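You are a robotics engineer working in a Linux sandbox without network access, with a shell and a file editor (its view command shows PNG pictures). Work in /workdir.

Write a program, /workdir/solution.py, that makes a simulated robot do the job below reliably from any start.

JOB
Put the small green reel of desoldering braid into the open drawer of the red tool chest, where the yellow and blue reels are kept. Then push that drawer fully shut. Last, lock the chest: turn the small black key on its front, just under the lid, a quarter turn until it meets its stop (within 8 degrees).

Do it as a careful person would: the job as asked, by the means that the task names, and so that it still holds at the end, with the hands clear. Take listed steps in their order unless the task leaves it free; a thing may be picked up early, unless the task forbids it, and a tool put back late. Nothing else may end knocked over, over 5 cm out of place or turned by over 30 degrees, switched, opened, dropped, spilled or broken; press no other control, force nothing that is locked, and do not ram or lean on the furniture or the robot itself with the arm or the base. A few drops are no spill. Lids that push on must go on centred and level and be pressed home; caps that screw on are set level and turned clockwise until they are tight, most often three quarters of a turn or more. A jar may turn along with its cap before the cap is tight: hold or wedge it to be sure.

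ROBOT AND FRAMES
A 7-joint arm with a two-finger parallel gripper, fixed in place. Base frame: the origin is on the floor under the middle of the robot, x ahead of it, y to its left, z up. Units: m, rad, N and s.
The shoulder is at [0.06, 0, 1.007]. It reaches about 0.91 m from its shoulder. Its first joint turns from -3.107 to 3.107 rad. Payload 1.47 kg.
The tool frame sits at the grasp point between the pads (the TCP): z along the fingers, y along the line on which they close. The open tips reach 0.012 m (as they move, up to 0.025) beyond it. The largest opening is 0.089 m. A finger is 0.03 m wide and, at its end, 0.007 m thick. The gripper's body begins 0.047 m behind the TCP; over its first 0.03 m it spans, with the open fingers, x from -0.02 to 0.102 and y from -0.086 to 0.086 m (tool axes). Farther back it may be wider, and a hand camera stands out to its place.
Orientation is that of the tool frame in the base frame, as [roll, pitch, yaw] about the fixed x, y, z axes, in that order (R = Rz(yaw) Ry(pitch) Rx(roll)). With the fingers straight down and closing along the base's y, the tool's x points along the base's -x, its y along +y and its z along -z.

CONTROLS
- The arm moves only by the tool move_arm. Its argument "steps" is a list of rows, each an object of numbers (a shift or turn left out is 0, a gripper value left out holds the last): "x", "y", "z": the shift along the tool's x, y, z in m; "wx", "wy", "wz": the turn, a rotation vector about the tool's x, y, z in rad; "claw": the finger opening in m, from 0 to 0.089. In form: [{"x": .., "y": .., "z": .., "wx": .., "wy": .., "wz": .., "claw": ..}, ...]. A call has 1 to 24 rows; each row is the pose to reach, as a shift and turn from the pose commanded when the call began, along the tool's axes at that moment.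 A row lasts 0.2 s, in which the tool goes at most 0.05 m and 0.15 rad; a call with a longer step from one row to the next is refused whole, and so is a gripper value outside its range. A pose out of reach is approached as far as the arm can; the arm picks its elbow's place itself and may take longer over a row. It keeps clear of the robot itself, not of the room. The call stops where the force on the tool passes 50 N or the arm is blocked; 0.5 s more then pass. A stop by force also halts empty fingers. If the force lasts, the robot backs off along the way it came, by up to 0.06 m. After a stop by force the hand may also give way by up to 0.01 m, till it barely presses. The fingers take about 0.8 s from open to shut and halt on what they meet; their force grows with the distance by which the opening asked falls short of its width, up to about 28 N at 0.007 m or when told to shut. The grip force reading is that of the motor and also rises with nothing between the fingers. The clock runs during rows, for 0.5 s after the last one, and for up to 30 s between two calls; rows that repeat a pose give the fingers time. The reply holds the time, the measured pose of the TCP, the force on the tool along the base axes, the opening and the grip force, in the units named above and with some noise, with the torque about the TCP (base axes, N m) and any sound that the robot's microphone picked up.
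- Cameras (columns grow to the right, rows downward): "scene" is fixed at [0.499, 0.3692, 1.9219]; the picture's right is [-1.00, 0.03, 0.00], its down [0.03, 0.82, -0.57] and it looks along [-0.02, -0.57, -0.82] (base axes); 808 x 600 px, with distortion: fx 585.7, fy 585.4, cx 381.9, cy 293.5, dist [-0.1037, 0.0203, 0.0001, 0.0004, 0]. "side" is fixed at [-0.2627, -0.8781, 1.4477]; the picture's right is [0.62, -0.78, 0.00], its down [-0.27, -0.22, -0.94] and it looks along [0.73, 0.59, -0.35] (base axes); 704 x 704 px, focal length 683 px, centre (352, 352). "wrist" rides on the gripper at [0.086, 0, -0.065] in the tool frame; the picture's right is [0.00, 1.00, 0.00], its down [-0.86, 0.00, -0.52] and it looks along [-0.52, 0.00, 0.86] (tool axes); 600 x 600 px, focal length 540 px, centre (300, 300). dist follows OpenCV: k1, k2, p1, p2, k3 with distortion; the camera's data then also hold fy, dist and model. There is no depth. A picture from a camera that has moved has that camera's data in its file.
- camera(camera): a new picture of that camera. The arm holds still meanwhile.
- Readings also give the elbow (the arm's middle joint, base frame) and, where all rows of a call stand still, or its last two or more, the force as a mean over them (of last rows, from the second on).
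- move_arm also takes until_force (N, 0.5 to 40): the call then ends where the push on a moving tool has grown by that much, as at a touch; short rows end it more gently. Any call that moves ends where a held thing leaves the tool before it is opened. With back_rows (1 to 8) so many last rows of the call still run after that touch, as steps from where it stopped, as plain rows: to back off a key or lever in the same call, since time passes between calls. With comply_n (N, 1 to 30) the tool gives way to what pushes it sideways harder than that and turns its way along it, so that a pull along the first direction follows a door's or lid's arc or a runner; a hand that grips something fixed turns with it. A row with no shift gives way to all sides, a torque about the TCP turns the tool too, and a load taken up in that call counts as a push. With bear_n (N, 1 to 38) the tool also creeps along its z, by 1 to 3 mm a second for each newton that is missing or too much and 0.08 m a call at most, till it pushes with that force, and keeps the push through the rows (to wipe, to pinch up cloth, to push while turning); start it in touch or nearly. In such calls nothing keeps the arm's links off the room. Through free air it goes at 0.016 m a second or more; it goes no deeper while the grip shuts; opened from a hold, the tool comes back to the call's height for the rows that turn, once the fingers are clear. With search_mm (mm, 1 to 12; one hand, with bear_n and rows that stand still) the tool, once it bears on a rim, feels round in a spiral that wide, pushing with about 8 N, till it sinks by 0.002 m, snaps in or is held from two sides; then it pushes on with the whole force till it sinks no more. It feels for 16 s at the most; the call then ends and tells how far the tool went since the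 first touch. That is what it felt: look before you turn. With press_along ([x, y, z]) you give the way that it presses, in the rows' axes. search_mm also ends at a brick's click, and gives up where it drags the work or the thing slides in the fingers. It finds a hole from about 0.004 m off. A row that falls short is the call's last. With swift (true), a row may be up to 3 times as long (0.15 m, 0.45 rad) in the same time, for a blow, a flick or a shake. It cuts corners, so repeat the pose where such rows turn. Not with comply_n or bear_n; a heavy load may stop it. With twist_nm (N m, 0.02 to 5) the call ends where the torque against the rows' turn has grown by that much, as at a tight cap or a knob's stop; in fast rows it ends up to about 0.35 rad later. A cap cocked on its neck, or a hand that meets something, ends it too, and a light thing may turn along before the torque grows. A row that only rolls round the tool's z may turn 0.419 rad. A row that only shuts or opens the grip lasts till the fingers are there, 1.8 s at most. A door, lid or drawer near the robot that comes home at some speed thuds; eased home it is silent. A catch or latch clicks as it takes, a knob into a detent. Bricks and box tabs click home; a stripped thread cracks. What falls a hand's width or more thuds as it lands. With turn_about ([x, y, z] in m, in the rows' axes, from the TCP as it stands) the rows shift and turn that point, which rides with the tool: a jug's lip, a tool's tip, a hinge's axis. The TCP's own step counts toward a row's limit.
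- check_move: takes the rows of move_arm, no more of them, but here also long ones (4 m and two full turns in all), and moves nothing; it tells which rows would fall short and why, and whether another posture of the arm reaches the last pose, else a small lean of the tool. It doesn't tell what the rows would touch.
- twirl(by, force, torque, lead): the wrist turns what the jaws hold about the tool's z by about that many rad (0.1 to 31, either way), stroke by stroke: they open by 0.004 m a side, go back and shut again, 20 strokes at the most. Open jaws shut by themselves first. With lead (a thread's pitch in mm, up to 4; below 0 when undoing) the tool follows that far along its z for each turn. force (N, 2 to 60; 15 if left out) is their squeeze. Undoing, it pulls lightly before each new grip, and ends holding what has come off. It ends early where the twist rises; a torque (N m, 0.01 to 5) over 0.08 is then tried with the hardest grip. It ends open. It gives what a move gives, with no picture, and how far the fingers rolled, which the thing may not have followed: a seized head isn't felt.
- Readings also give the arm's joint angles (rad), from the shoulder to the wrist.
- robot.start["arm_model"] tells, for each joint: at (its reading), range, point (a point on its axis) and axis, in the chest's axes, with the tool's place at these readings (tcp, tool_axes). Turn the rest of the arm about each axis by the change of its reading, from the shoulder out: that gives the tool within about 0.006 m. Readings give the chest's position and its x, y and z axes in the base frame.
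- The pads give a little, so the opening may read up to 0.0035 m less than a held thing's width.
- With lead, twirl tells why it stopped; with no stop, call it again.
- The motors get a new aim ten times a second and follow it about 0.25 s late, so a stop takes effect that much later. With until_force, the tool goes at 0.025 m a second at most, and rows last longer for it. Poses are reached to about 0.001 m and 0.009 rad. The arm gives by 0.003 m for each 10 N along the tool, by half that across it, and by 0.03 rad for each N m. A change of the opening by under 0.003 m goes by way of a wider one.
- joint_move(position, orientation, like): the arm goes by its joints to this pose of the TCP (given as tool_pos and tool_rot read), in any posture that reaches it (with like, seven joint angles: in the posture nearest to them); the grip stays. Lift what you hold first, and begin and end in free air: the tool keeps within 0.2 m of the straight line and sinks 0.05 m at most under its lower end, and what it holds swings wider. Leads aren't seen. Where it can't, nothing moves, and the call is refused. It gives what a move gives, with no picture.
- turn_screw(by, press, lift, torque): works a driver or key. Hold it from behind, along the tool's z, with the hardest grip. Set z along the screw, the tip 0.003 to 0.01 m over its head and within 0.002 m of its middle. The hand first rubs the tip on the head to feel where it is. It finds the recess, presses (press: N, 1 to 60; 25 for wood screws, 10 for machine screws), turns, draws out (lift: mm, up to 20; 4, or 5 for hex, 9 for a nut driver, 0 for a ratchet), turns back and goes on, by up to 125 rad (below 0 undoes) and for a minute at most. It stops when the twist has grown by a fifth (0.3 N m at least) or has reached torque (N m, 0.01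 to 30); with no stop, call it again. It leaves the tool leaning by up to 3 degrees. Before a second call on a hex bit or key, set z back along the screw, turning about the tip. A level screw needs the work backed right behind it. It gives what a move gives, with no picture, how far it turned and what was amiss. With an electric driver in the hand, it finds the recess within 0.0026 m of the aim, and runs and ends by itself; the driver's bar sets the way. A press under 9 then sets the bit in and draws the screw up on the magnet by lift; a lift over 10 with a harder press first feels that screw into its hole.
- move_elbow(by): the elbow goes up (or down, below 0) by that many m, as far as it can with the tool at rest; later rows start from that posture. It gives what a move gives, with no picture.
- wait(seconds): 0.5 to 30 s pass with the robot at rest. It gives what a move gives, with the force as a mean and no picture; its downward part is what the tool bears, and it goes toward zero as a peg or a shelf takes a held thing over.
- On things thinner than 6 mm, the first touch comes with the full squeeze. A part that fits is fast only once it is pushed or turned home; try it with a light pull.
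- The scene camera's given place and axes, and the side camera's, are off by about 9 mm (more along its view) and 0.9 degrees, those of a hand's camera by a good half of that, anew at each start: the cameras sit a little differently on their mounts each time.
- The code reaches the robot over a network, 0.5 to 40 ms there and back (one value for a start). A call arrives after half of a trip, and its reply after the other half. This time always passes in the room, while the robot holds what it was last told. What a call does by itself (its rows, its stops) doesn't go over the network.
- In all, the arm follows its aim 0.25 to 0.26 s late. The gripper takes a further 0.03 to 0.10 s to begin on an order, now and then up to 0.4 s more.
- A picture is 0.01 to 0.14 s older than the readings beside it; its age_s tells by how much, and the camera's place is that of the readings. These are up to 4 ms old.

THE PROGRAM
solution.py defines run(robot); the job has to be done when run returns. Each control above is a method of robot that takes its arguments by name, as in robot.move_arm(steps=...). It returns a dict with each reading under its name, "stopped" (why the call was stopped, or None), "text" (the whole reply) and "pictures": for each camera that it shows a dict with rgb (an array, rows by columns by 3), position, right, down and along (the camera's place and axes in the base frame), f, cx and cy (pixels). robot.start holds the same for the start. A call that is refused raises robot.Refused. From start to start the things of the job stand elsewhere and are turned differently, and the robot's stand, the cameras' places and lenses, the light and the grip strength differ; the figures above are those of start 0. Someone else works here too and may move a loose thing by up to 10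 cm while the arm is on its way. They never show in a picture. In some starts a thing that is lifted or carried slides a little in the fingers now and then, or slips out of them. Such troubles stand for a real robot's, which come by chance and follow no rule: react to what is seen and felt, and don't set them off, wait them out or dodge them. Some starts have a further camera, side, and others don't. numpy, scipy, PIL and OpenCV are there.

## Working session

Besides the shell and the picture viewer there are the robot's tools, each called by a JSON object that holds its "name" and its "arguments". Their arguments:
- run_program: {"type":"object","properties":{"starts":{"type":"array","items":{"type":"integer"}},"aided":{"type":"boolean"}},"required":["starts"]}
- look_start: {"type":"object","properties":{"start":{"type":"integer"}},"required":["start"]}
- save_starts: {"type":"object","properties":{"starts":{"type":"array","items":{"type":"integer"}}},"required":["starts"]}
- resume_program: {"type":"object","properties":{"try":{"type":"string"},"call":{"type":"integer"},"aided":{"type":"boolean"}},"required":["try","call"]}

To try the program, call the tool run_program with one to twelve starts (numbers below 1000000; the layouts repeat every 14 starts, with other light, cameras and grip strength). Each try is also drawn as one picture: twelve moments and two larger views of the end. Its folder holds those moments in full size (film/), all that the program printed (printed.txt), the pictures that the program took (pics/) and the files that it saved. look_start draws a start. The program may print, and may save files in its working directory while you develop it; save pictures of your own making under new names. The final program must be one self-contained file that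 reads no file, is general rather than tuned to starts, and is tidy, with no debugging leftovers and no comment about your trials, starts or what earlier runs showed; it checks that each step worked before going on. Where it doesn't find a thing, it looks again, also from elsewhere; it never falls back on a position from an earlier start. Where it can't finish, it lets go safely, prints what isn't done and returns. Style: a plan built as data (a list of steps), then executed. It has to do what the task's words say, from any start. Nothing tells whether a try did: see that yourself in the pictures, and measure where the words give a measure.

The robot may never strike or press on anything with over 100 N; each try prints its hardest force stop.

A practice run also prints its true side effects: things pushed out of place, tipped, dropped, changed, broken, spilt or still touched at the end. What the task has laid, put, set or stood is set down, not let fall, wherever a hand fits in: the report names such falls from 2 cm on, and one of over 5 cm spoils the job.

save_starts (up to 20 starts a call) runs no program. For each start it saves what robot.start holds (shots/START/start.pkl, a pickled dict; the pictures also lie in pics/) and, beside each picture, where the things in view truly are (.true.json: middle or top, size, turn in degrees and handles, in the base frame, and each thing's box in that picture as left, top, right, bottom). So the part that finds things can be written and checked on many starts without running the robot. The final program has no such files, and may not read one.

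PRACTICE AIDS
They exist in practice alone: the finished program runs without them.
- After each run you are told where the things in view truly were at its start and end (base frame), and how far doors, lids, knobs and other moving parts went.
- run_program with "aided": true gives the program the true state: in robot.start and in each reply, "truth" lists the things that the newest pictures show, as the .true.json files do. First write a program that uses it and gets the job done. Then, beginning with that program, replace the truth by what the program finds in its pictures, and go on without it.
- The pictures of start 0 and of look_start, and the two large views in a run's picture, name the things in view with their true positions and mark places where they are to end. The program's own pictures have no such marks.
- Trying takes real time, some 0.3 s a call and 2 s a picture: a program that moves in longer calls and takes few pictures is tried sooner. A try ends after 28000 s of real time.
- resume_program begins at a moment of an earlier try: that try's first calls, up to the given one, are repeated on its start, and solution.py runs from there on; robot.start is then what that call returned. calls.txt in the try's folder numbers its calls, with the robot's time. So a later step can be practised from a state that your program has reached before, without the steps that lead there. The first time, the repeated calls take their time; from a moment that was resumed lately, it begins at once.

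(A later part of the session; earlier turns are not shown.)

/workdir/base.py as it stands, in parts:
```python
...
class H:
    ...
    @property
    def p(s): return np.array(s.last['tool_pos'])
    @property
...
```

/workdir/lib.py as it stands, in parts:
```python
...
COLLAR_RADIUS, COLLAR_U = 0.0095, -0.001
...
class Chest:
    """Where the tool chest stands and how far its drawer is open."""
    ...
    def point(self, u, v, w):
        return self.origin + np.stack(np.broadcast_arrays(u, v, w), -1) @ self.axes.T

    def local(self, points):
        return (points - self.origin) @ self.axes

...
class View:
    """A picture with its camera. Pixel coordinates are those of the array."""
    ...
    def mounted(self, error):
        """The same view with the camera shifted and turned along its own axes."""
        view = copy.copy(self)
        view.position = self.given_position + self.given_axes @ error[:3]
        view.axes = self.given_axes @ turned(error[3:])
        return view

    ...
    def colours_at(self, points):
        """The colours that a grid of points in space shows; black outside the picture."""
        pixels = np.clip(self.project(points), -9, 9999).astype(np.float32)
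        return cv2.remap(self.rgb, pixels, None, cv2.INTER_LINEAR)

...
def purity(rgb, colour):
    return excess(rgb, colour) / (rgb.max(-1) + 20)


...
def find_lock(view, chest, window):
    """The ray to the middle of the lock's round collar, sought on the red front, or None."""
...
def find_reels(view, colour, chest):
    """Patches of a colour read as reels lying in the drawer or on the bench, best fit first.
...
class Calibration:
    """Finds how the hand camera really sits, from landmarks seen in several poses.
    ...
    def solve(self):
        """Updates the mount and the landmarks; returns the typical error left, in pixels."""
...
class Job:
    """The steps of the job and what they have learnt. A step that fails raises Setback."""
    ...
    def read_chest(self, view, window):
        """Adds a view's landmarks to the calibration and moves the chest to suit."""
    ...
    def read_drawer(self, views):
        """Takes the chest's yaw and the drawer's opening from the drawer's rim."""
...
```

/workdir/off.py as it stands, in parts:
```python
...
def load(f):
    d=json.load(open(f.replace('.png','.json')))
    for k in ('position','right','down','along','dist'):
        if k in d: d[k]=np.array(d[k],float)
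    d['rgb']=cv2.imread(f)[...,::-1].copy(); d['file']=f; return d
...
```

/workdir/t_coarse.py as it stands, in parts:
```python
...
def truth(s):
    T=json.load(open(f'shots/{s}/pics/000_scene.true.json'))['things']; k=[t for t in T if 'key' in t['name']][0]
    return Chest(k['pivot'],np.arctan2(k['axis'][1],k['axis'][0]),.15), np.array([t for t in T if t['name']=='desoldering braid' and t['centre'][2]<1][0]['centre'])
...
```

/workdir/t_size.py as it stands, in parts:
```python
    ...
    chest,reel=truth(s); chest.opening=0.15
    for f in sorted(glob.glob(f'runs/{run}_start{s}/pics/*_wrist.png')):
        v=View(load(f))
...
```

View /workdir/v/a.png

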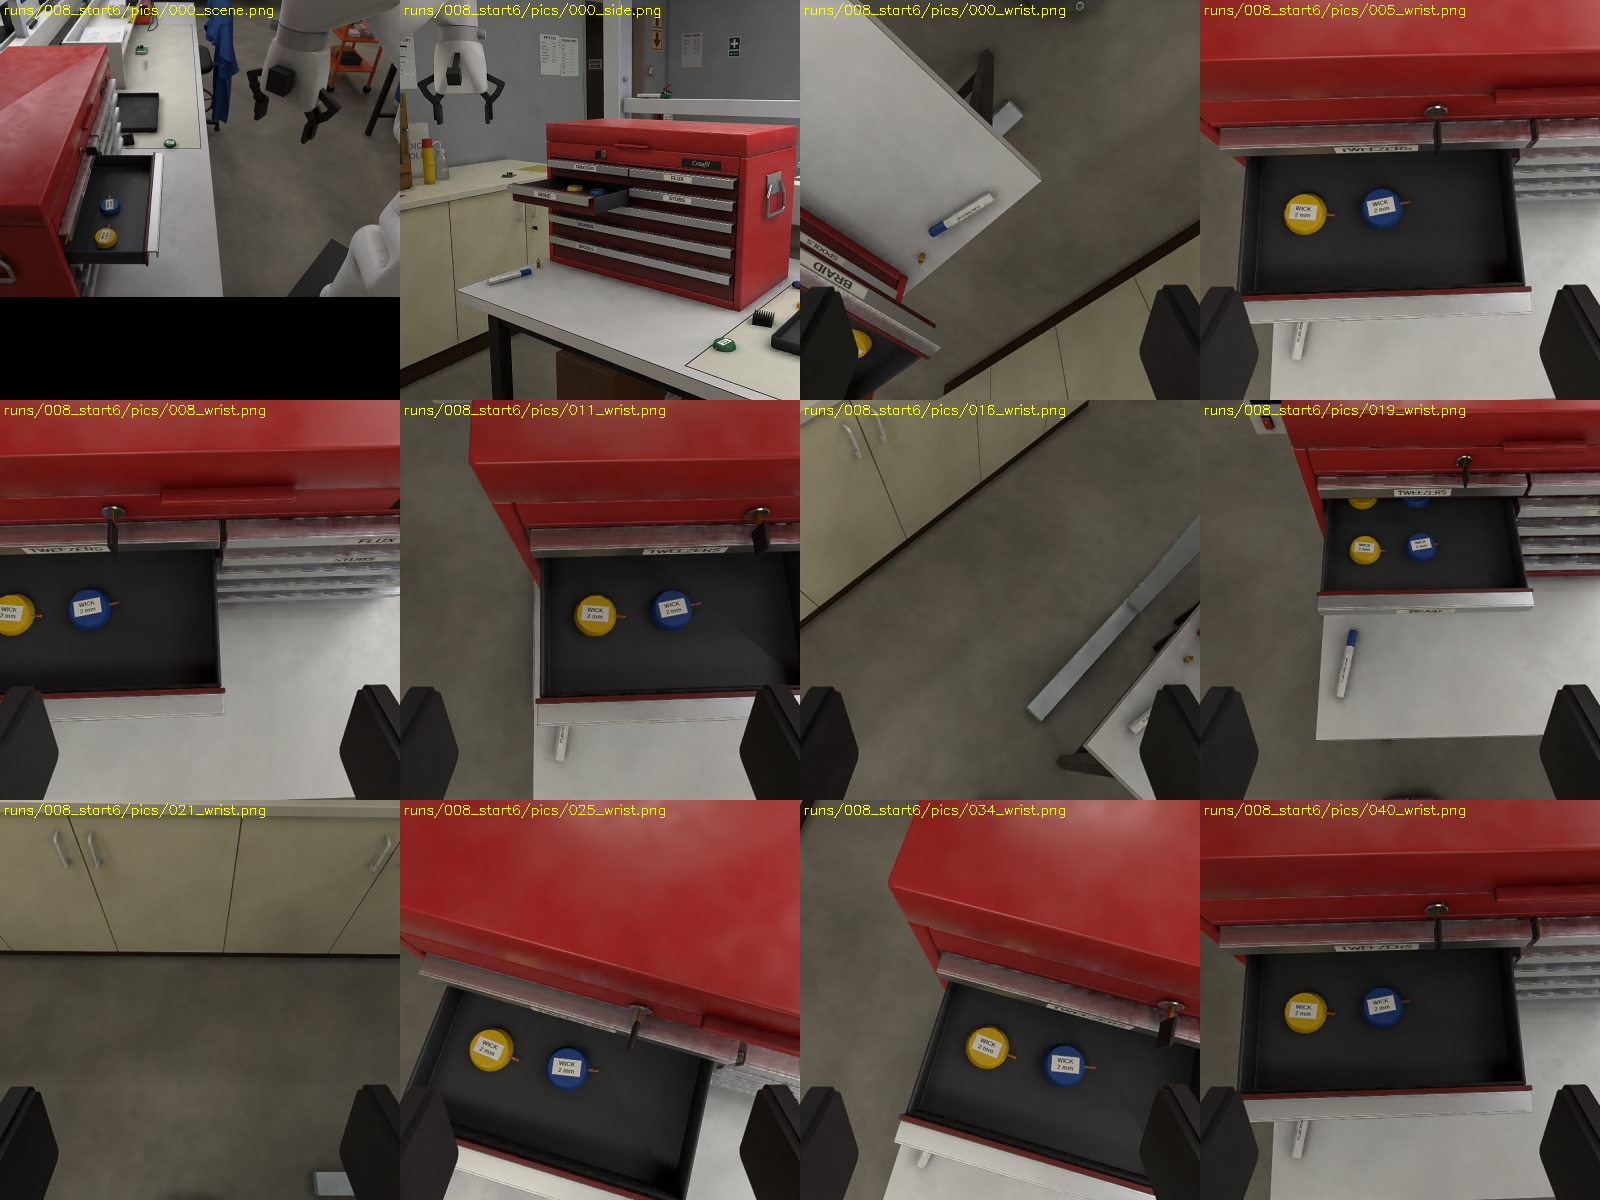

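```bash
cd /workdir && cat t_coarse.py | head -30; cat > t_lock.py <<'EOF'
import numpy as np, glob, sys, pickle
from lib import *
from off import load
from t_coarse import truth
tiles=[]
for s,run in ((6,'008'),(1,'008'),(4,'008'),(12,'007')):
    chest,reel=truth(s); chest.opening=0.15
    fs=sorted(glob.glob(f'runs/{run}_start{s}/pics/*_wrist.png'))
    fs=fs[1:6]+fs[-4:-1] if s!=6 else fs[1:4]+fs[5:6]+fs[7:11]
    for f in fs:
        v=View(load(f))
        span=np.arange(-0.025,0.025,0.00025)
        rgb=v.colours_at(chest.point(COLLAR_U,-span,-span[:,None]))
        red=purity(rgb,'red')
        r=find_lock(v,chest,0.02)
        t=np.clip(rgb,0,255).astype(np.uint8).copy()
        cv2.putText(t,'ok' if r is not None else 'NO',(5,15),0,.5,(255,255,0))
        tiles.append(np.vstack([t,np.repeat((np.clip(red,0,1)*255).astype(np.uint8)[...,None],3,2)]))
rows=[np.hstack(tiles[i:i+8]) for i in range(0,len(tiles),8)]
cv2.imwrite('v/a.png',np.vstack(rows)[...,::-1])
EOF
python3 t_lock.py
```

```text
import sys,pickle,json,time; from lib import *
import lib
np.set_printoptions(precision=3,suppress=True,linewidth=170)
def truth(s):
    T=json.load(open(f'shots/{s}/pics/000_scene.true.json'))['things']; k=[t for t in T if 'key' in t['name']][0]
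    return Chest(k['pivot'],np.arctan2(k['axis'][1],k['axis'][0]),.15), np.array([t for t in T if t['name']=='desoldering braid' and t['centre'][2]<1][0]['centre'])
if __name__=='__main__':
  for names in (['scene'],['scene','side']):
    E=[]
    for s in range(int(sys.argv[1]),int(sys.argv[2])):
        d=pickle.load(open(f'shots/{s}/start.pkl','rb')); tc,tr=truth(s); V=[View(d['pictures'][n]) for n in names if n in d['pictures']]
        t=time.time(); c=fit_chest(V); t=time.time()-t
        if c is None: print(s,'NONE',outline_score(tc,[chest_evidence(v) for v in V])); continue
        e=np.r_[tc.local(c.origin)[:2]*1000,np.degrees(c.yaw-tc.yaw),outline_score(c,[chest_evidence(v) for v in V]),t]; E.append(e)
        if abs(e[:2]).max()>40 or abs(e[2])>4: print(s,e,outline_score(tc,[chest_evidence(v) for v in V]))
        c.opening=.15
        R=[r for r in find_reels(V[-1],'green',c) if np.linalg.norm(r.centre-SHOULDER)<REACH]
        if not R or np.linalg.norm(R[0].centre-tr)>.06 or R[0].misfit>.3: print(s,'reel',[((r.centre-tr).round(3),round(r.misfit,2)) for r in R])
    E=np.array(E); print(names,'mean',E.mean(0),'sd',E.std(0),'max',abs(E).max(0),'min score',E[:,3].min())
```

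View /workdir/v/a.png

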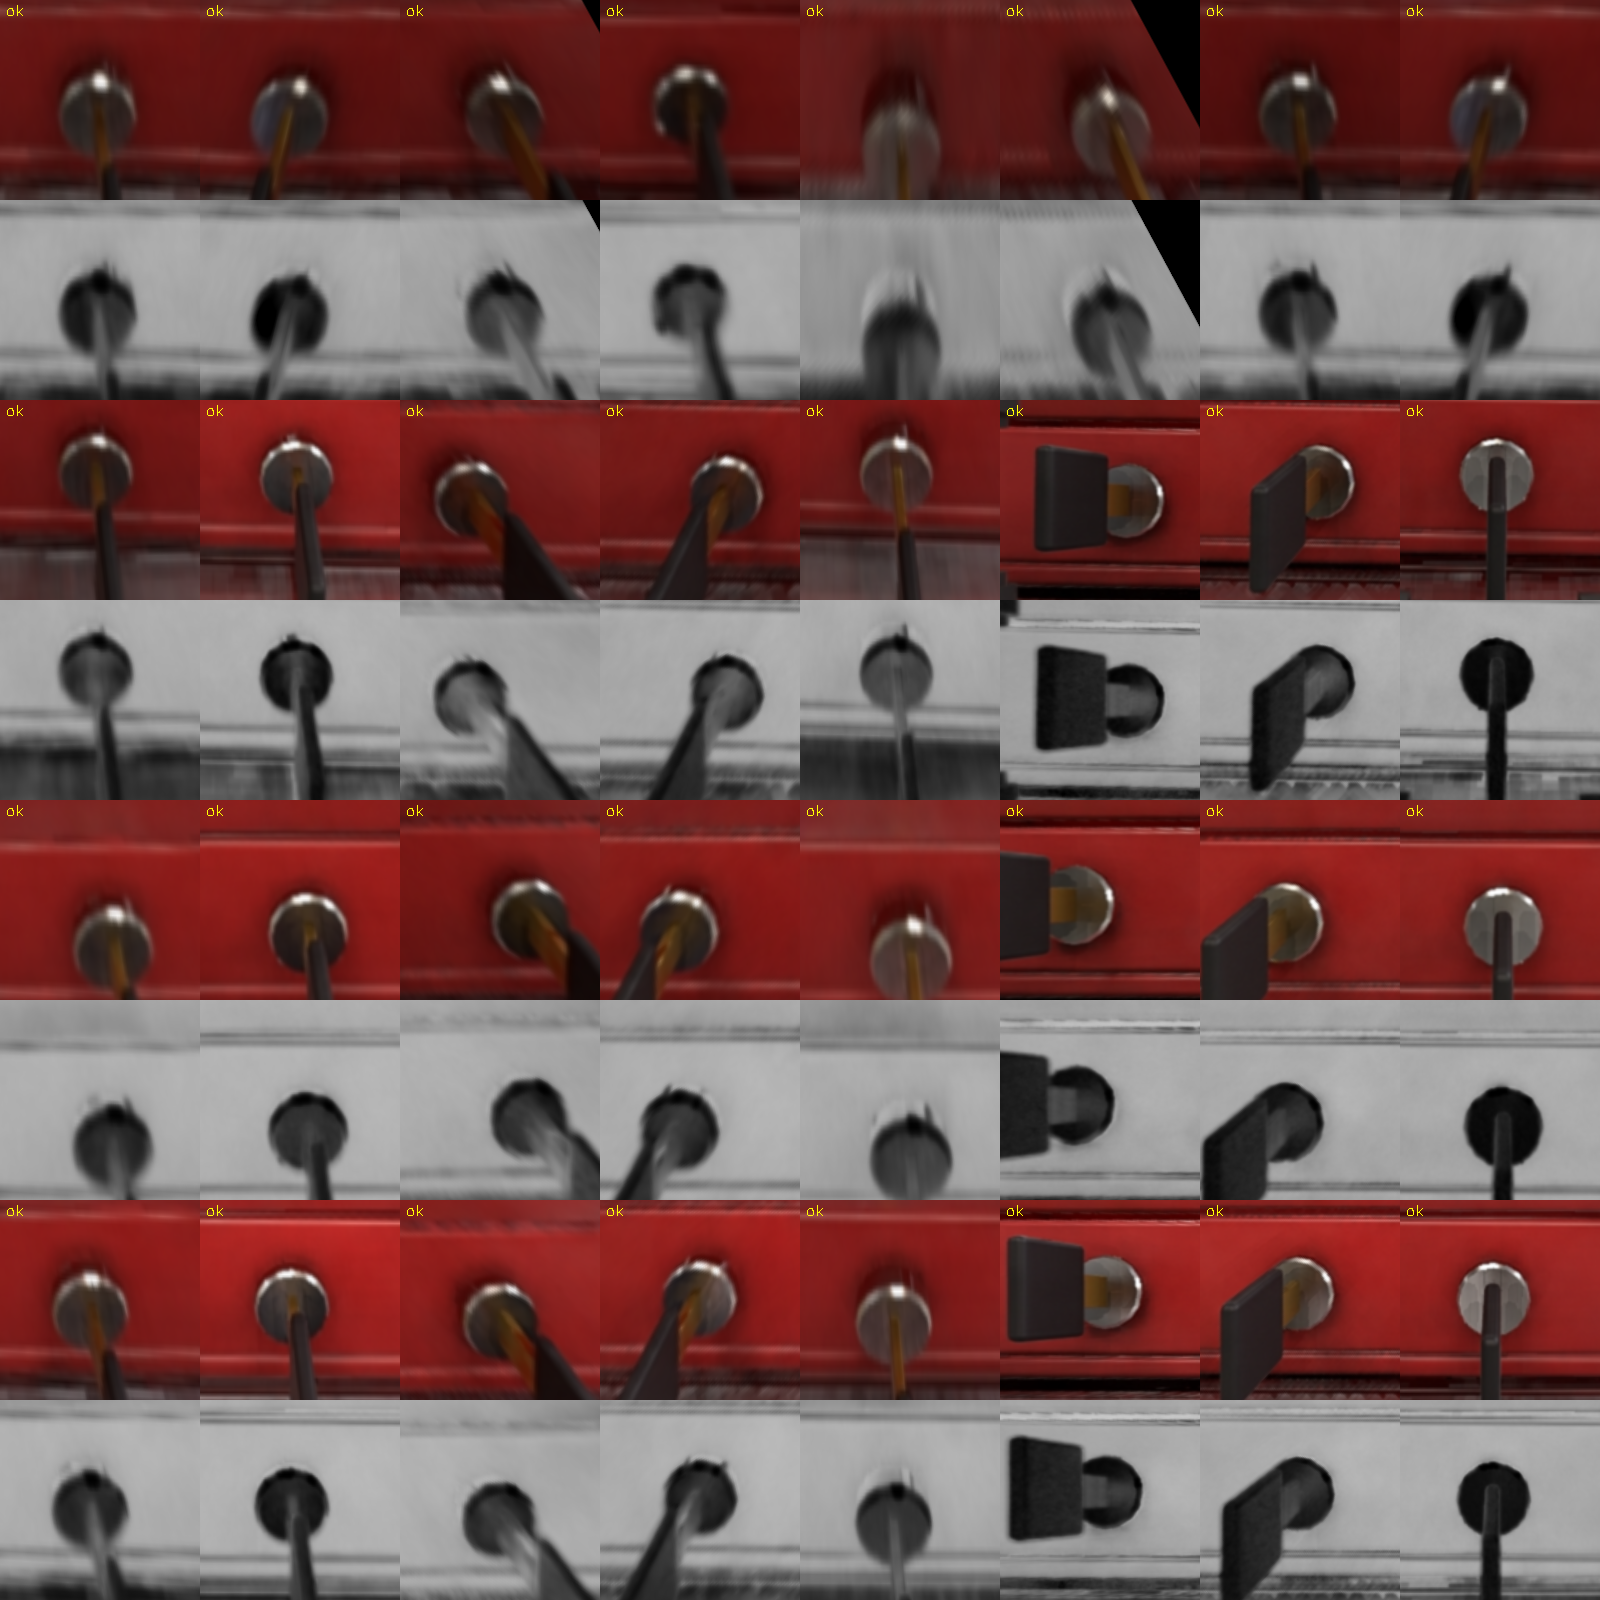

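```bash
cd /workdir && sed -n '20,135p' runs/008_start8/log.txt | sed -E "s/'wrist_force'/F/; s/'tool_pos'/p/; s/'grip_width'/w/; s/'grasp_force'/g/; s/'joint angles'/j/; s/'clock'/t/; s/<<module>//; s/<_run_code//; s/'steps': //" | cut -c1-290
```

```text
20 camera {'camera': 'wrist'} picture<look<look_down_at<find_reel 
21 check_move {2} reaches<choose_grasp<pick_reel 
22 move_arm {1} grip<pick_reel {t: 24.6, p: [0.0081, -0.7536, 1.1074], F: [-0.7, 0.4, 0.1], w: 0.0602, g: 0.0, j: [-1.246, 0.806, -0.873, 0.862, 0.717, 1.157, -0.255]}
23 check_move {1} reaches<route_to<travel<pick_reel 
24 move_arm {6} follow<move<travel<pick_reel {t: 26.3, p: [-0.0115, -0.7896, 0.9717], F: [0.2, 1.1, 0.1], w: 0.0602, g: 0.1, j: [-1.264, 0.99, -0.833, 0.953, 0.829, 0.927, -0.318]}
25 camera {'camera': 'wrist'} picture<look<sight_reel_again<pick_reel 
26 move_arm {1} grip<find_reel {t: 27.5, p: [-0.0114, -0.7896, 0.9718], F: [0.4, -0.1, -0.1], w: 0.0888, g: 0.1, j: [-1.264, 0.99, -0.833, 0.953, 0.829, 0.927, -0.318]}
27 check_move {1} reaches<route_to<travel<look_down_at row 1 (row 1: the arm is stretched; short by 0.075 m and 0.0 rad; no clear posture reaches the last pose from here; it does with the tool turned by [-0.524, 0.035, 0.0] rad about the base axes)
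28 check_move {2} reaches<route_to<travel<look_down_at row 2 (row 2: the arm is stretched; short by 0.073 m and 0.0 rad; no clear posture reaches the last pose from here; it does with the tool turned by [-0.524, 0.035, 0.0] rad about the base axes)
29 check_move {2} reaches<route_to<travel<look_down_at row 1, 2 (row 1: the arm is stretched; short by 0.046 m and 0.0 rad; no clear posture reaches the last pose from here; it does with the tool turned by [-0.524, 0.035, 0.0] rad about the base axes)
30 check_move {1} reaches<route_to<travel<look_down_at 
31 move_arm {6} follow<move<travel<look_down_at {t: 29.3, p: [0.0029, -0.7693, 1.0928], F: [0.6, -0.3, 0.0], w: 0.0888, g: 0.1, j: [-1.061, 0.698, -0.881, 1.274, 0.838, 0.658, -0.438]}
32 camera {'camera': 'wrist'} picture<look<look_down_at<find_reel 
33 check_move {2} reaches<choose_grasp<pick_reel row 1, 2 (row 1: the arm is stretched; short by 0.044 m and 0.07 rad; no clear posture reaches the last pose from here)
34 check_move {2} reaches<choose_grasp<pick_reel row 1, 2 (row 1: the arm is stretched; short by 0.047 m and 0.122 rad; no clear posture reaches the last pose from here)
35 check_move {2} reaches<choose_grasp<pick_reel row 1, 2 (row 1: the arm is stretched; short by 0.047 m and 0.122 rad; no clear posture reaches the last pose from here)
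36 check_move {2} reaches<choose_grasp<pick_reel 
37 move_arm {1} grip<pick_reel {t: 30.5, p: [0.003, -0.7693, 1.0928], F: [-0.2, -0.5, -0.7], w: 0.0602, g: 0.1, j: [-1.061, 0.7, -0.881, 1.274, 0.836, 0.658, -0.438]}
38 check_move {1} reaches<route_to<travel<pick_reel 
39 move_arm {6} follow<move<travel<pick_reel {t: 32.5, p: [-0.0044, -0.8469, 0.9722], F: [-0.8, 0.3, 0.1], w: 0.0602, g: 0.1, j: [-1.501, 1.255, -0.742, 0.415, 0.801, 0.916, -0.161]}
40 camera {'camera': 'wrist'} picture<look<sight_reel_again<pick_reel 
41 move_arm {4} follow<move<pick_reel {t: 33.9, p: [-0.0021, -0.8522, 0.9427], F: [0.2, 0.6, 0.3], w: 0.0602, g: 0.1, j: [-1.497, 1.299, -0.726, 0.419, 0.796, 0.864, -0.168]}
42 camera {'camera': 'wrist'} picture<look<sight_reel_again<pick_reel 
43 move_arm {20, 'until_force': 2.5} follow<feel<pick_reel {t: 37.9, p: [-0.0034, -0.8521, 0.9259], F: [0.2, -0.6, 0.1], w: 0.0602, g: 0.2, 'stopped': "stopped in row 17: the force on the tool changed by as much as was asked; the commanded pose now lies on the row's line, as far along as t
44 move_arm {3} follow<move<pick_reel {t: 39.0, p: [-0.0035, -0.852, 0.9278], F: [1.0, 1.0, -0.4], w: 0.0602, g: 0.1, j: [-1.461, 1.278, -0.721, 0.52, 0.815, 0.808, -0.209]}
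45 move_arm {1} grip<pick_reel {t: 40.7, p: [-0.0036, -0.852, 0.9278], F: [-0.1, -0.3, -0.2], w: 0.0443, g: 27.7, j: [-1.461, 1.278, -0.721, 0.52, 0.815, 0.808, -0.209]}
46 move_arm {4} follow<carry<pick_reel {t: 42.3, p: [-0.0025, -0.8514, 0.952], F: [-0.3, 0.0, 0.2], w: 0.0443, g: 27.2, j: [-1.571, 1.237, -0.319, 0.44, 0.353, 0.824, -0.084]}
47 move_arm {3} follow<move<let_go {t: 44.0, p: [-0.0026, -0.8495, 0.9713], F: [-0.1, -0.3, -0.3], w: 0.0443, g: 27.8, j: [-1.607, 1.232, -0.187, 0.386, 0.202, 0.862, -0.044]}
48 check_move {1} reaches<route_to<travel<let_go row 1 (row 1: the arm is stretched; short by 0.005 m and 0.017 rad; no clear posture reaches the last pose from here; it does with the tool turned by [-0.524, 0.035, 0.0] rad about the base axes)
49 check_move {2} reaches<route_to<travel<let_go row 1, 2 (row 1: joint 4 at its end (1 is at the shoulder); short by 0.023 m and 0.0 rad; no clear posture reaches the last pose from here; it does with the tool turned by [-0.524, 0.035, 0.0] rad about the base axes)
50 check_move {2} reaches<route_to<travel<let_go row 2 (row 2: the arm is stretched; short by 0.009 m and 0.0 rad; no clear posture reaches the last pose from here; it does with the tool turned by [-0.524, 0.035, 0.0] rad about the base axes)
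51 move_arm {24, 'until_force': 2.5} follow<feel<let_go {t: 47.9, p: [-0.001, -0.85, 0.9278], F: [0.1, 1.4, 1.4], w: 0.0443, g: 27.5, 'stopped': "stopped in row 17: the force on the tool changed by as much as was asked; the commanded pose now lies on the row's line, as far along as the too
52 move_arm {1} grip<back_off<let_go {t: 48.9, p: [-0.001, -0.8499, 0.9276], F: [-0.2, -0.5, 0.4], w: 0.0544, g: 0.0, j: [-1.632, 1.154, -0.026, 0.648, 0.026, 0.677, -0.005]}
53 move_arm {5} follow<back_off<let_go {t: 50.4, p: [0.0008, -0.8191, 0.967], F: [-0.3, 0.4, 0.1], w: 0.0544, g: 0.0, j: [-1.625, 0.887, -0.03, 1.012, 0.031, 0.579, -0.012]}
54 move_arm {1} grip<find_reel {t: 51.5, p: [0.0008, -0.8192, 0.967], F: [-0.9, 0.3, -0.1], w: 0.0886, g: 0.1, j: [-1.625, 0.887, -0.03, 1.012, 0.031, 0.579, -0.012]}
55 check_move {1} reaches<route_to<travel<look_down_at row 1 (row 1: the arm is stretched; short by 0.072 m and 0.07 rad; no clear posture reaches the last pose from here; it does with the tool turned by [-0.524, 0.035, 0.0] rad about the base axes)
56 check_move {2} reaches<route_to<travel<look_down_at row 2 (row 2: the arm is stretched; short by 0.059 m and 0.07 rad; no clear posture reaches the last pose from here; it does with the tool turned by [-0.524, 0.035, 0.0] rad about the base axes)
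57 check_move {2} reaches<route_to<travel<look_down_at row 1, 2 (row 1: the arm is stretched; short by 0.043 m and 0.035 rad; no clear posture reaches the last pose from here; it does with the tool turned by [-0.524, 0.035, 0.0] rad about the base axes)
58 check_move {1} reaches<route_to<travel<look_down_at 
59 move_arm {6} follow<move<travel<look_down_at {t: 53.3, p: [0.0012, -0.7693, 1.0901], F: [0.6, -0.5, -0.1], w: 0.0886, g: 0.1, j: [-1.614, 0.529, -0.044, 1.328, 0.045, 0.501, -0.028]}
60 camera {'camera': 'wrist'} picture<look<look_down_at<find_reel 
61 check_move {2} reaches<choose_grasp<pick_reel row 1, 2 (row 1: the arm is stretched; short by 0.042 m and 0.07 rad; no clear posture reaches the last pose from here; it does with the tool turned by [-0.524, 0.035, 0.0] rad about the base axes)
62 check_move {2} reaches<choose_grasp<pick_reel row 1, 2 (row 1: the arm is stretched; short by 0.045 m and 0.105 rad; no clear posture reaches the last pose from here)
63 check_move {2} reaches<choose_grasp<pick_reel row 1, 2 (row 1: the arm is stretched; short by 0.045 m and 0.105 rad; no clear posture reaches the last pose from here)
64 check_move {2} reaches<choose_grasp<pick_reel 
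65 move_arm {1} grip<pick_reel {t: 54.6, p: [0.0012, -0.7694, 1.0908], F: [-0.1, -0.4, -0.3], w: 0.0599, g: 0.1, j: [-1.614, 0.527, -0.044, 1.328, 0.045, 0.501, -0.028]}
66 check_move {1} reaches<route_to<travel<pick_reel 
67 move_arm {6} follow<move<travel<pick_reel {t: 56.3, p: [-0.0025, -0.8466, 0.9751], F: [0.8, -0.3, 0.0], w: 0.0599, g: 0.1, j: [-1.628, 1.129, -0.051, 0.56, 0.054, 0.785, -0.016]}
68 camera {'camera': 'wrist'} picture<look<sight_reel_again<pick_reel 
69 move_arm {5} follow<move<pick_reel {t: 57.9, p: [-0.0005, -0.8508, 0.9423], F: [0.7, -0.3, 0.4], w: 0.0599, g: 0.0, j: [-1.627, 1.192, -0.049, 0.532, 0.058, 0.759, -0.012]}
70 camera {'camera': 'wrist'} picture<look<sight_reel_again<pick_reel 
71 move_arm {20, 'until_force': 2.5} follow<feel<pick_reel {t: 61.7, p: [-0.0007, -0.8502, 0.9262], F: [0.4, -0.2, 0.1], w: 0.0599, g: 0.2, 'stopped': "stopped in row 16: the force on the tool changed by as much as was asked; the commanded pose now lies on the row's line, as far along as t
72 move_arm {3} follow<move<pick_reel {t: 62.9, p: [-0.0011, -0.8497, 0.928], F: [0.8, -0.4, 0.2], w: 0.0599, g: 0.0, j: [-1.627, 1.147, -0.047, 0.66, 0.061, 0.67, -0.03]}
73 move_arm {1} grip<pick_reel {t: 64.5, p: [-0.0011, -0.8497, 0.9281], F: [0.4, 0.0, 0.5], w: 0.0444, g: 27.9, j: [-1.627, 1.147, -0.047, 0.66, 0.061, 0.67, -0.03]}
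74 move_arm {4} follow<carry<pick_reel {t: 65.6, p: [-0.0006, -0.8501, 0.9629], F: [-0.7, 0.1, 0.3], w: 0.0444, g: 27.4, j: [-1.635, 1.204, -0.026, 0.456, 0.026, 0.819, -0.002]}
75 move_arm {3} follow<move<let_go {t: 67.2, p: [-0.0004, -0.8474, 0.9827], F: [0.3, 0.6, -0.3], w: 0.0444, g: 27.7, j: [-1.635, 1.208, -0.026, 0.391, 0.024, 0.874, -0.002]}
76 check_move {1} reaches<route_to<travel<let_go row 1 (row 1: the arm is stretched; short by 0.01 m and 0.0 rad; no clear posture reaches the last pose from here; it does with the tool turned by [-0.524, 0.035, 0.0] rad about the base axes)
77 check_move {2} reaches<route_to<travel<let_go row 2 (row 2: the arm is stretched; short by 0.004 m and 0.0 rad; no clear posture reaches the last pose from here; it does with the tool turned by [-0.524, 0.035, 0.0] rad about the base axes)
78 check_move {2} reaches<route_to<travel<let_go row 2 (row 2: the arm is stretched; short by 0.005 m and 0.0 rad; no clear posture reaches the last pose from here; it does with the tool turned by [-0.524, 0.035, 0.0] rad about the base axes)
79 move_arm {24, 'until_force': 2.5} follow<feel<let_go {t: 71.9, p: [-0.0009, -0.8484, 0.9282], F: [1.0, -0.2, 1.1], w: 0.0444, g: 27.3, 'stopped': "stopped in row 21: the force on the tool changed by as much as was asked; the commanded pose now lies on the row's line, as far along as the
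80 move_arm {1} grip<back_off<let_go {t: 72.8, p: [-0.0009, -0.8484, 0.928], F: [-0.6, 0.0, -0.3], w: 0.0541, g: 0.1, j: [-1.641, 1.136, -0.002, 0.677, -0.002, 0.665, 0.003]}
81 move_arm {5} follow<back_off<let_go {t: 74.3, p: [0.0017, -0.8189, 0.9676], F: [0.3, 0.9, -0.1], w: 0.0544, g: 0.0, j: [-1.639, 0.885, -0.005, 1.012, 0.002, 0.581, 0.003]}
82 move_arm {1} grip<find_reel {t: 75.5, p: [0.0017, -0.8189, 0.9675], F: [0.4, -0.2, 0.0], w: 0.0887, g: 0.1, j: [-1.639, 0.885, -0.005, 1.012, 0.002, 0.581, 0.003]}
83 check_move {1} reaches<route_to<travel<look_down_at row 1 (row 1: the arm is stretched; short by 0.067 m and 0.07 rad; no clear posture reaches the last pose from here; it does with the tool turned by [-0.524, 0.035, 0.0] rad about the base axes)
84 check_move {2} reaches<route_to<travel<look_down_at row 1, 2 (row 1: the arm is stretched; short by 0.038 m and 0.035 rad; no clear posture reaches the last pose from here; it does with the tool turned by [-0.524, 0.035, 0.0] rad about the base axes)
85 check_move {2} reaches<route_to<travel<look_down_at row 2 (row 2: the arm is stretched; short by 0.055 m and 0.052 rad; no clear posture reaches the last pose from here; it does with the tool turned by [-0.524, 0.035, 0.0] rad about the base axes)
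86 check_move {1} reaches<route_to<travel<look_down_at 
87 move_arm {6} follow<move<travel<look_down_at {t: 77.3, p: [0.0056, -0.7667, 1.0894], F: [-0.1, 0.1, -0.6], w: 0.0887, g: 0.0, j: [-1.627, 0.517, -0.019, 1.349, 0.017, 0.492, -0.005]}
88 camera {'camera': 'wrist'} picture<look<look_down_at<find_reel 
89 check_move {2} reaches<choose_grasp<pick_reel row 1, 2 (row 1: the arm is stretched; short by 0.038 m and 0.07 rad; no clear posture reaches the last pose from here; it does with the tool turned by [-0.524, 0.035, 0.0] rad about the base axes)
90 check_move {2} reaches<choose_grasp<pick_reel row 1, 2 (row 1: the arm is stretched; short by 0.042 m and 0.105 rad; no clear posture reaches the last pose from here)
91 check_move {2} reaches<choose_grasp<pick_reel row 1, 2 (row 1: the arm is stretched; short by 0.042 m and 0.105 rad; no clear posture reaches the last pose from here)
92 check_move {2} reaches<choose_grasp<pick_reel 
93 move_arm {1} grip<pick_reel {t: 78.5, p: [0.0056, -0.7667, 1.0894], F: [0.0, 0.6, 0.7], w: 0.0601, g: 0.0, j: [-1.627, 0.517, -0.019, 1.349, 0.017, 0.492, -0.005]}
94 check_move {1} reaches<route_to<travel<pick_reel 
95 move_arm {6} follow<move<travel<pick_reel {t: 80.2, p: [-0.0011, -0.8467, 0.9749], F: [-0.4, -0.4, -0.2], w: 0.0601, g: 0.0, j: [-1.632, 1.134, -0.031, 0.55, 0.026, 0.792, -0.007]}
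96 camera {'camera': 'wrist'} picture<look<sight_reel_again<pick_reel 
97 move_arm {5} follow<move<pick_reel {t: 81.8, p: [-0.0023, -0.8478, 0.9423], F: [-0.5, -0.1, -1.0], w: 0.0601, g: 0.0, j: [-1.635, 1.129, -0.024, 0.648, 0.035, 0.702, -0.014]}
98 camera {'camera': 'wrist'} picture<look<sight_reel_again<pick_reel 
99 move_arm {20, 'until_force': 2.5} follow<feel<pick_reel {t: 86.2, p: [-0.001, -0.8486, 0.9258], F: [0.1, -0.1, -0.3], w: 0.0601, g: 0.6, 'stopped': "stopped in row 19: the force on the tool changed by as much as was asked; the commanded pose now lies on the row's line, as far along as t
100 move_arm {3} follow<move<pick_reel {t: 87.3, p: [-0.0008, -0.848, 0.928], F: [0.1, 0.6, 0.2], w: 0.0601, g: 0.1, j: [-1.63, 1.122, -0.031, 0.707, 0.035, 0.644, -0.012]}
101 move_arm {1} grip<pick_reel {t: 88.9, p: [-0.0007, -0.848, 0.9281], F: [0.1, -0.6, -0.2], w: 0.0444, g: 27.5, j: [-1.63, 1.122, -0.031, 0.707, 0.035, 0.644, -0.012]}
102 move_arm {4} follow<carry<pick_reel {t: 90.5, p: [-0.001, -0.8485, 0.9728], F: [-0.4, -0.7, -0.4], w: 0.0444, g: 28.0, j: [-1.637, 1.223, -0.028, 0.389, 0.035, 0.866, -0.007]}
103 check_move {1} reaches<route_to<carry_reel row 1 (row 1: joint 4 at its end (1 is at the shoulder); short by 0.363 m and 0.803 rad; another posture of the arm reaches the last pose)
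104 check_move {2} reaches<route_to<carry_reel row 1, 2 (row 1: joint 4 at its end (1 is at the shoulder); short by 0.025 m and 0.0 rad; another posture of the arm reaches the last pose)
105 check_move {2} reaches<route_to<carry_reel row 1, 2 (row 1: joint 4 at its end (1 is at the shoulder); short by 0.371 m and 0.803 rad; another posture of the arm reaches the last pose)
106 move_arm {3} follow<move<let_go {t: 91.6, p: [-0.001, -0.8485, 0.9729], F: [1.0, 0.9, -0.7], w: 0.0444, g: 27.2, j: [-1.637, 1.223, -0.028, 0.391, 0.035, 0.866, -0.007]}
107 move_arm {24, 'until_force': 2.5} follow<feel<let_go {t: 95.7, p: [-0.0012, -0.8481, 0.9281], F: [0.2, -0.4, 0.9], w: 0.0444, g: 27.6, 'stopped': "stopped in row 18: the force on the tool changed by as much as was asked; the commanded pose now lies on the row's line, as far along as th
108 move_arm {1} grip<back_off<let_go {t: 96.6, p: [-0.0012, -0.8481, 0.9279], F: [0.5, -0.5, 0.1], w: 0.0541, g: 0.0, j: [-1.641, 1.134, -0.005, 0.679, 0.012, 0.667, -0.005]}
109 move_arm {5} follow<back_off<let_go {t: 98.1, p: [0.0005, -0.8158, 0.9674], F: [-0.4, 0.2, 0.8], w: 0.0541, g: 0.0, j: [-1.639, 0.869, -0.009, 1.04, 0.016, 0.571, -0.009]}
110 move_arm {1} grip<find_reel {t: 99.2, p: [0.0005, -0.8159, 0.9675], F: [-0.4, -0.2, -1.0], w: 0.0888, g: 0.1, j: [-1.639, 0.869, -0.009, 1.04, 0.016, 0.571, -0.009]}
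111 check_move {1} reaches<route_to<travel<look_down_at row 1 (row 1: the arm is stretched; short by 0.067 m and 0.07 rad; no clear posture reaches the last pose from here; it does with the tool turned by [-0.524, 0.035, 0.0] rad about the base axes)
112 check_move {2} reaches<route_to<travel<look_down_at row 2 (row 2: the arm is stretched; short by 0.055 m and 0.052 rad; no clear posture reaches the last pose from here; it does with the tool turned by [-0.524, 0.035, 0.0] rad about the base axes)
113 check_move {2} reaches<route_to<travel<look_down_at row 1, 2 (row 1: the arm is stretched; short by 0.035 m and 0.035 rad; no clear posture reaches the last pose from here; it does with the tool turned by [-0.524, 0.035, 0.0] rad about the base axes)
114 check_move {1} reaches<route_to<travel<look_down_at 
115 move_arm {6} follow<move<travel<look_down_at {t: 101.0, p: [0.0059, -0.7674, 1.0904], F: [-0.3, 0.2, 0.3], w: 0.0888, g: 0.1, j: [-1.618, 0.518, -0.03, 1.344, 0.021, 0.494, -0.01]}
116 camera {'camera': 'wrist'} picture<look<look_down_at<find_reel 
117 check_move {2} reaches<choose_grasp<pick_reel row 1, 2 (row 1: the arm is stretched; short by 0.038 m and 0.07 rad; no clear posture reaches the last pose from here; it does with the tool turned by [-0.524, 0.035, 0.0] rad about the base axes)
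118 check_move {2} reaches<choose_grasp<pick_reel row 1, 2 (row 1: the arm is stretched; short by 0.042 m and 0.105 rad; no clear posture reaches the last pose from here)
119 check_move {2} reaches<choose_grasp<pick_reel row 1, 2 (row 1: the arm is stretched; short by 0.043 m and 0.105 rad; no clear posture reaches the last pose from here)
120 check_move {2} reaches<choose_grasp<pick_reel 
121 move_arm {1} grip<pick_reel {t: 102.3, p: [0.0059, -0.7675, 1.0904], F: [0.2, 0.9, 0.3], w: 0.0598, g: 0.0, j: [-1.618, 0.518, -0.03, 1.344, 0.021, 0.494, -0.01]}
122 check_move {1} reaches<route_to<travel<pick_reel 
123 move_arm {6} follow<move<travel<pick_reel {t: 104.2, p: [-0.0012, -0.8453, 0.9702], F: [0.7, -0.3, -0.4], w: 0.0598, g: 0.1, j: [-1.632, 1.101, -0.035, 0.62, 0.04, 0.754, -0.014]}
124 camera {'camera': 'wrist'} picture<look<sight_reel_again<pick_reel 
125 move_arm {4} follow<move<pick_reel {t: 105.5, p: [-0.0019, -0.8502, 0.9444], F: [0.6, -0.5, 0.1], w: 0.0598, g: 0.1, j: [-1.632, 1.155, -0.035, 0.595, 0.042, 0.724, -0.016]}
126 camera {'camera': 'wrist'} picture<look<sight_reel_again<pick_reel 
127 move_arm {22, 'until_force': 2.5} follow<feel<pick_reel {t: 110.3, p: [-0.0014, -0.8484, 0.926], F: [0.4, -1.0, 0.7], w: 0.0598, g: 0.1, 'stopped': "stopped in row 21: the force on the tool changed by as much as was asked; the commanded pose now lies on the row's line, as far along as 
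128 move_arm {3} follow<move<pick_reel {t: 111.4, p: [-0.0013, -0.8497, 0.9281], F: [0.8, 0.4, -1.0], w: 0.0598, g: 0.1, j: [-1.63, 1.145, -0.037, 0.661, 0.044, 0.67, -0.017]}
129 move_arm {1} grip<pick_reel {t: 113.1, p: [-0.0012, -0.8497, 0.9282], F: [-0.1, 0.7, -0.1], w: 0.045, g: 27.8, j: [-1.63, 1.145, -0.037, 0.661, 0.044, 0.67, -0.017]}
130 move_arm {4} follow<carry<pick_reel {t: 114.4, p: [-0.0021, -0.8486, 0.9729], F: [0.2, -0.1, 0.1], w: 0.045, g: 27.9, j: [-1.637, 1.234, -0.04, 0.368, 0.045, 0.874, -0.012]}
131 check_move {1} reaches<route_to<carry_reel 
132 move_arm {23} follow<carry<carry_reel {t: 120.1, p: [0.4574, -0.486, 1.1899], F: [-0.1, 0.6, -0.1], w: 0.045, g: 27.8, j: [-1.529, 0.068, 0.649, 1.618, 0.042, 0.812, -0.126]}
133 camera {'camera': 'wrist'} picture<look<set_reel_down 
134 move_arm {13, 'until_force': 2.5} follow<feel<set_reel_down {t: 123.3, p: [0.4582, -0.4847, 1.1601], F: [-0.5, -0.5, -0.3], w: 0.045, g: 28.1, j: [-1.524, 0.056, 0.639, 1.716, 0.056, 0.724, -0.148]}
135 move_arm {23, 'until_force': 2.5} follow<feel<set_reel_down {t: 127.7, p: [0.4577, -0.4843, 1.1423], F: [-0.5, -0.5, 0.2], w: 0.045, g: 28.1, 'stopped': "stopped in row 19: the force on the tool changed by as much as was asked; the commanded pose now lies on the row's line, as far alon
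```

```bash
cd /workdir && cat > lg.sh <<'EOF'
#!/bin/bash
sed -E "s/'wrist_force'/F/; s/'tool_pos'/p/; s/'grip_width'/w/; s/'grasp_force'/g/; s/, 'joint angles': \[[^]]*\]//; s/'clock'/t/; s/<<module>//; s/<_run_code//; s/'steps': //; s/; the commanded pose is now the measured one//; s/stopped in row/row/" "$1"
EOF
chmod +x lg.sh; ./lg.sh runs/008_start1/log.txt | grep shut_drawer | cut -c1-260; ./lg.sh runs/008_start11/log.txt | grep -E "carry" | cut -c1-300
```

```text
56 move_arm {1} grip<shut_drawer {t: 66.0, p: [0.5752, 0.0182, 1.2905], F: [-0.7, 0.0, -0.4], w: 0.0001, g: 17.4}
57 check_move {1} reaches<route_to<travel<shut_drawer 
58 move_arm {6} follow<move<travel<shut_drawer {t: 67.8, p: [0.4987, 0.0473, 1.2039], F: [1.0, 0.6, -1.1], w: 0.0001, g: 16.9}
59 move_arm {5} follow<move<shut_drawer {t: 69.3, p: [0.4979, 0.0479, 1.1524], F: [-0.2, 0.5, -0.3], w: 0.0001, g: 16.8}
60 move_arm {24, 'until_force': 8} follow<feel<shut_drawer {t: 74.6, p: [0.606, 0.0477, 1.1442], F: [0.5, 0.4, -0.1], w: 0.0001, g: 17.1}
61 move_arm {5, 'until_force': 8} follow<feel<shut_drawer {t: 76.2, p: [0.6192, 0.0477, 1.1454], F: [-0.2, 0.7, 1.4], w: 0.0001, g: 17.5}
62 move_arm {9, 'until_force': 8} follow<feel<shut_drawer {t: 78.5, p: [0.6512, 0.0478, 1.1439], F: [0.2, 0.3, 0.3], w: 0.0001, g: 17.1}
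63 move_arm {24, 'until_force': 6} follow<feel<shut_drawer {t: 83.8, p: [0.6636, 0.0465, 1.1445], F: [-3.4, -0.3, -0.9], w: 0.0001, g: 17.0}
64 move_arm {4, 'until_force': 6} follow<feel<shut_drawer {t: 85.1, p: [0.6636, 0.0466, 1.1446], F: [-7.8, -1.0, 1.3], w: 0.0001, g: 16.9}
65 move_arm {3} follow<move<shut_drawer {t: 86.2, p: [0.6334, 0.0494, 1.1444], F: [0.6, -0.5, 0.0], w: 0.0001, g: 17.0}
66 move_arm {1} grip<shut_drawer {t: 87.0, p: [0.6335, 0.0494, 1.1444], F: [0.3, 0.2, 0.1], w: 0.0001, g: 17.4}
67 check_move {1} reaches<route_to<travel<shut_drawer 
68 move_arm {4} follow<move<travel<shut_drawer {t: 88.3, p: [0.6428, 0.0468, 1.1953], F: [-0.2, -0.5, 1.2], w: 0.0001, g: 17.1}
69 move_arm {5} follow<move<shut_drawer {t: 89.8, p: [0.6448, 0.0476, 1.1432], F: [-0.5, -0.5, -0.3], w: 0.0001, g: 17.4}
70 move_arm {4, 'until_force': 8} follow<feel<shut_drawer {t: 91.1, p: [0.6515, 0.0477, 1.1449], F: [0.1, 0.5, -0.4], w: 0.0001, g: 17.1}
71 move_arm {24, 'until_force': 6} follow<feel<shut_drawer {t: 96.5, p: [0.6635, 0.0472, 1.1443], F: [-2.5, 0.0, -0.3], w: 0.0001, g: 17.8}
72 move_arm {4, 'until_force': 6} follow<feel<shut_drawer {t: 97.5, p: [0.6635, 0.047, 1.1447], F: [0.0, 0.0, -0.2], w: 0.0001, g: 17.2, 'stopped': "row 3: the force on the tool changed by as much as was asked; the commanded pose now lies on the row's line, as
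73 move_arm {3} follow<move<shut_drawer {t: 98.6, p: [0.6298, 0.0486, 1.144], F: [0.3, 1.0, 0.0], w: 0.0001, g: 16.8}
31 move_arm {4} follow<carry<pick_reel {t: 37.8, p: [0.7759, -0.1578, 0.9736], F: [0.3, -0.7, -0.8], w: 0.0444, g: 24.9}
32 check_move {1} reaches<route_to<carry_reel 
33 move_arm {23} follow<carry<carry_reel {t: 41.7, p: [0.62, 0.1847, 1.1169], F: [-0.9, -0.3, 3.2], w: 0.0, g: 19.5, 'stopped': 'row 16: the held thing left the tool'}
63 move_arm {4} follow<carry<pick_reel {t: 68.1, p: [0.6835, 0.0951, 0.9728], F: [-0.8, 0.3, -0.3], w: 0.0434, g: 23.2}
64 check_move {1} reaches<route_to<carry_reel 
65 move_arm {16} follow<carry<carry_reel {t: 72.3, p: [0.5309, 0.3472, 1.1931], F: [0.4, -0.8, -0.1], w: 0.0434, g: 23.3}
```

```bash
cd /workdir && cat > replay.py <<'EOF'
import numpy as np, glob, sys, os, re, json, pickle
import lib
from lib import *
from off import load
from t_coarse import truth
np.set_printoptions(precision=1,suppress=True,linewidth=170)
def runs(pattern='runs/0*_start*'):
    for d in sorted(glob.glob(pattern)):
        if os.path.exists(d+'/log.txt'):
            s=int(d.split('start')[1])
            who=[l.split()[4] for l in open(d+'/log.txt') if ' camera ' in l]
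            pics=[f for f in sorted(glob.glob(d+'/pics/*.png')) if '/000_' not in f]
            yield d,s,list(zip(who,pics))
def true_of(s):
    return truth(s%14)
class R: start={'pictures':{}}
if __name__=='__main__':
    E=[]
    for d,s,P in runs(sys.argv[1] if len(sys.argv)>1 else 'runs/0*_start*'):
        tc,tr=true_of(s)
        M=[View(load(f)) for w,f in P if 'measure_chest' in w][-5:]; K=[View(load(f)) for w,f in P if 'take_key' in w][:3]
        if len(K)<3: continue
        j=Job(R); j.chest=c=Chest(tc.point(.004,.003,0),tc.yaw+.01,.15); j.calibration=Calibration(c.origin)
        for v in M: j.read_chest(v,.02)
        j.read_drawer(M); e1=tc.local(c.origin)*1000; op=c.opening; m1=j.calibration.mount*1000
        G=[]
        for w,f in P:
            if 'sight_reel' in w:
                v=View(load(f)).mounted(j.calibration.mount); r=find_reels(v,'green',c)
                if r and r[0].misfit<.2: G.append((r[0].distance-np.linalg.norm(r[0].centre-v.position))*1000)
        c.opening=0
        for v in K: j.read_chest(v,.012)
        e2=tc.local(c.origin)*1000
        row=np.r_[e1,(op-.15)*1000,np.degrees(c.yaw-tc.yaw),e2,np.mean(G)]; E.append(row)
        print(s,row,m1,j.calibration.mount*1000,round(j.calibration.solve(),2))
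    E=np.array(E); print('mean',E.mean(0),'\nsd',E.std(0))
EOF
python3 replay.py
```

```text
1 [-4.   0.4 -0.2 -2.  -0.2 -3.5  0.1 -0.7  9.2] [ 0.3  6.8 -2.4 -6.9  1.8 -7.8] [ 0.6  7.2 -2.6 -5.   0.5 -5.9] 0.22
10 [-2.8 -1.4  0.1 -1.4 -0.1 -2.1 -1.7 -0.7  8.1] [ 2.5  1.3 -9.7  2.8 -8.2 -0.3] [ 2.7  1.4 -9.4  4.  -8.8  1.9] 0.24
11 [-1.7  1.5  0.1 -1.   0.  -1.1  1.4 -0.5  8.7] [  1.3   3.1   1.5 -12.5   2.4  -7.5] [  1.4   3.2   1.8 -11.3   2.2  -7.6] 0.28
13 [-2.9  1.   0.2 -1.4  0.4 -2.2  0.1 -0.4 10. ] [ 2.   3.6  0.4  4.6  1.1 -8. ] [ 3.3  3.8 -0.2  6.1 -3.5 -1.7] 0.26
2 [-1.5  1.   0.1 -0.2  0.2 -1.3  0.8 -0.5  6.8] [-7.1  0.9 -0.7 -4.4  7.3  0.6] [-6.9  1.8  0.1 -0.4  6.6  3.7] 0.29
3 [-0.8  0.1 -0.5 -1.6 -0.  -1.  -0.  -0.4  8.9] [ -2.8   2.1  -9.6 -12.3   0.1   6. ] [ -2.8   2.3  -9.8 -11.6  -0.2   7.4] 0.25
4 [-4.2  0.7  0.2 -2.6  0.2 -3.6  0.1 -0.3 11.1] [-1.5 -3.4  2.6 -1.1  1.6 -5.1] [-0.6 -3.5  2.4 -0.2 -1.6 -0.5] 0.18
7 [-1.9 -0.2 -0.2 -1.7  0.3 -1.1 -0.8 -0.8  9.2] [ 6.8 -1.8  3.3 -6.1 -5.5 -8.8] [ 7.1 -1.7  2.7 -4.7 -6.9 -2.7] 0.33
8 [-2.1 -0.3  0.2 -2.5  0.3 -1.4 -1.1 -0.4 11.4] [-4.2 -1.9 -3.  -6.2  0.3 -4.8] [-3.1 -1.4 -3.3 -3.1 -3.5  1.8] 0.32
9 [-3.2 -1.  -0.4 -1.5 -0.2 -3.3 -0.5 -0.5  8.2] [ 6.4  6.2 -3.8 -8.4  9.8 -0.4] [ 5.2  6.6 -3.3 -7.1 13.8 -4.3] 0.27
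mean [-2.5  0.2 -0.  -1.6  0.1 -2.1 -0.1 -0.5  9.2] 
sd [1.  0.9 0.3 0.7 0.2 1.  0.9 0.1 1.3]
```

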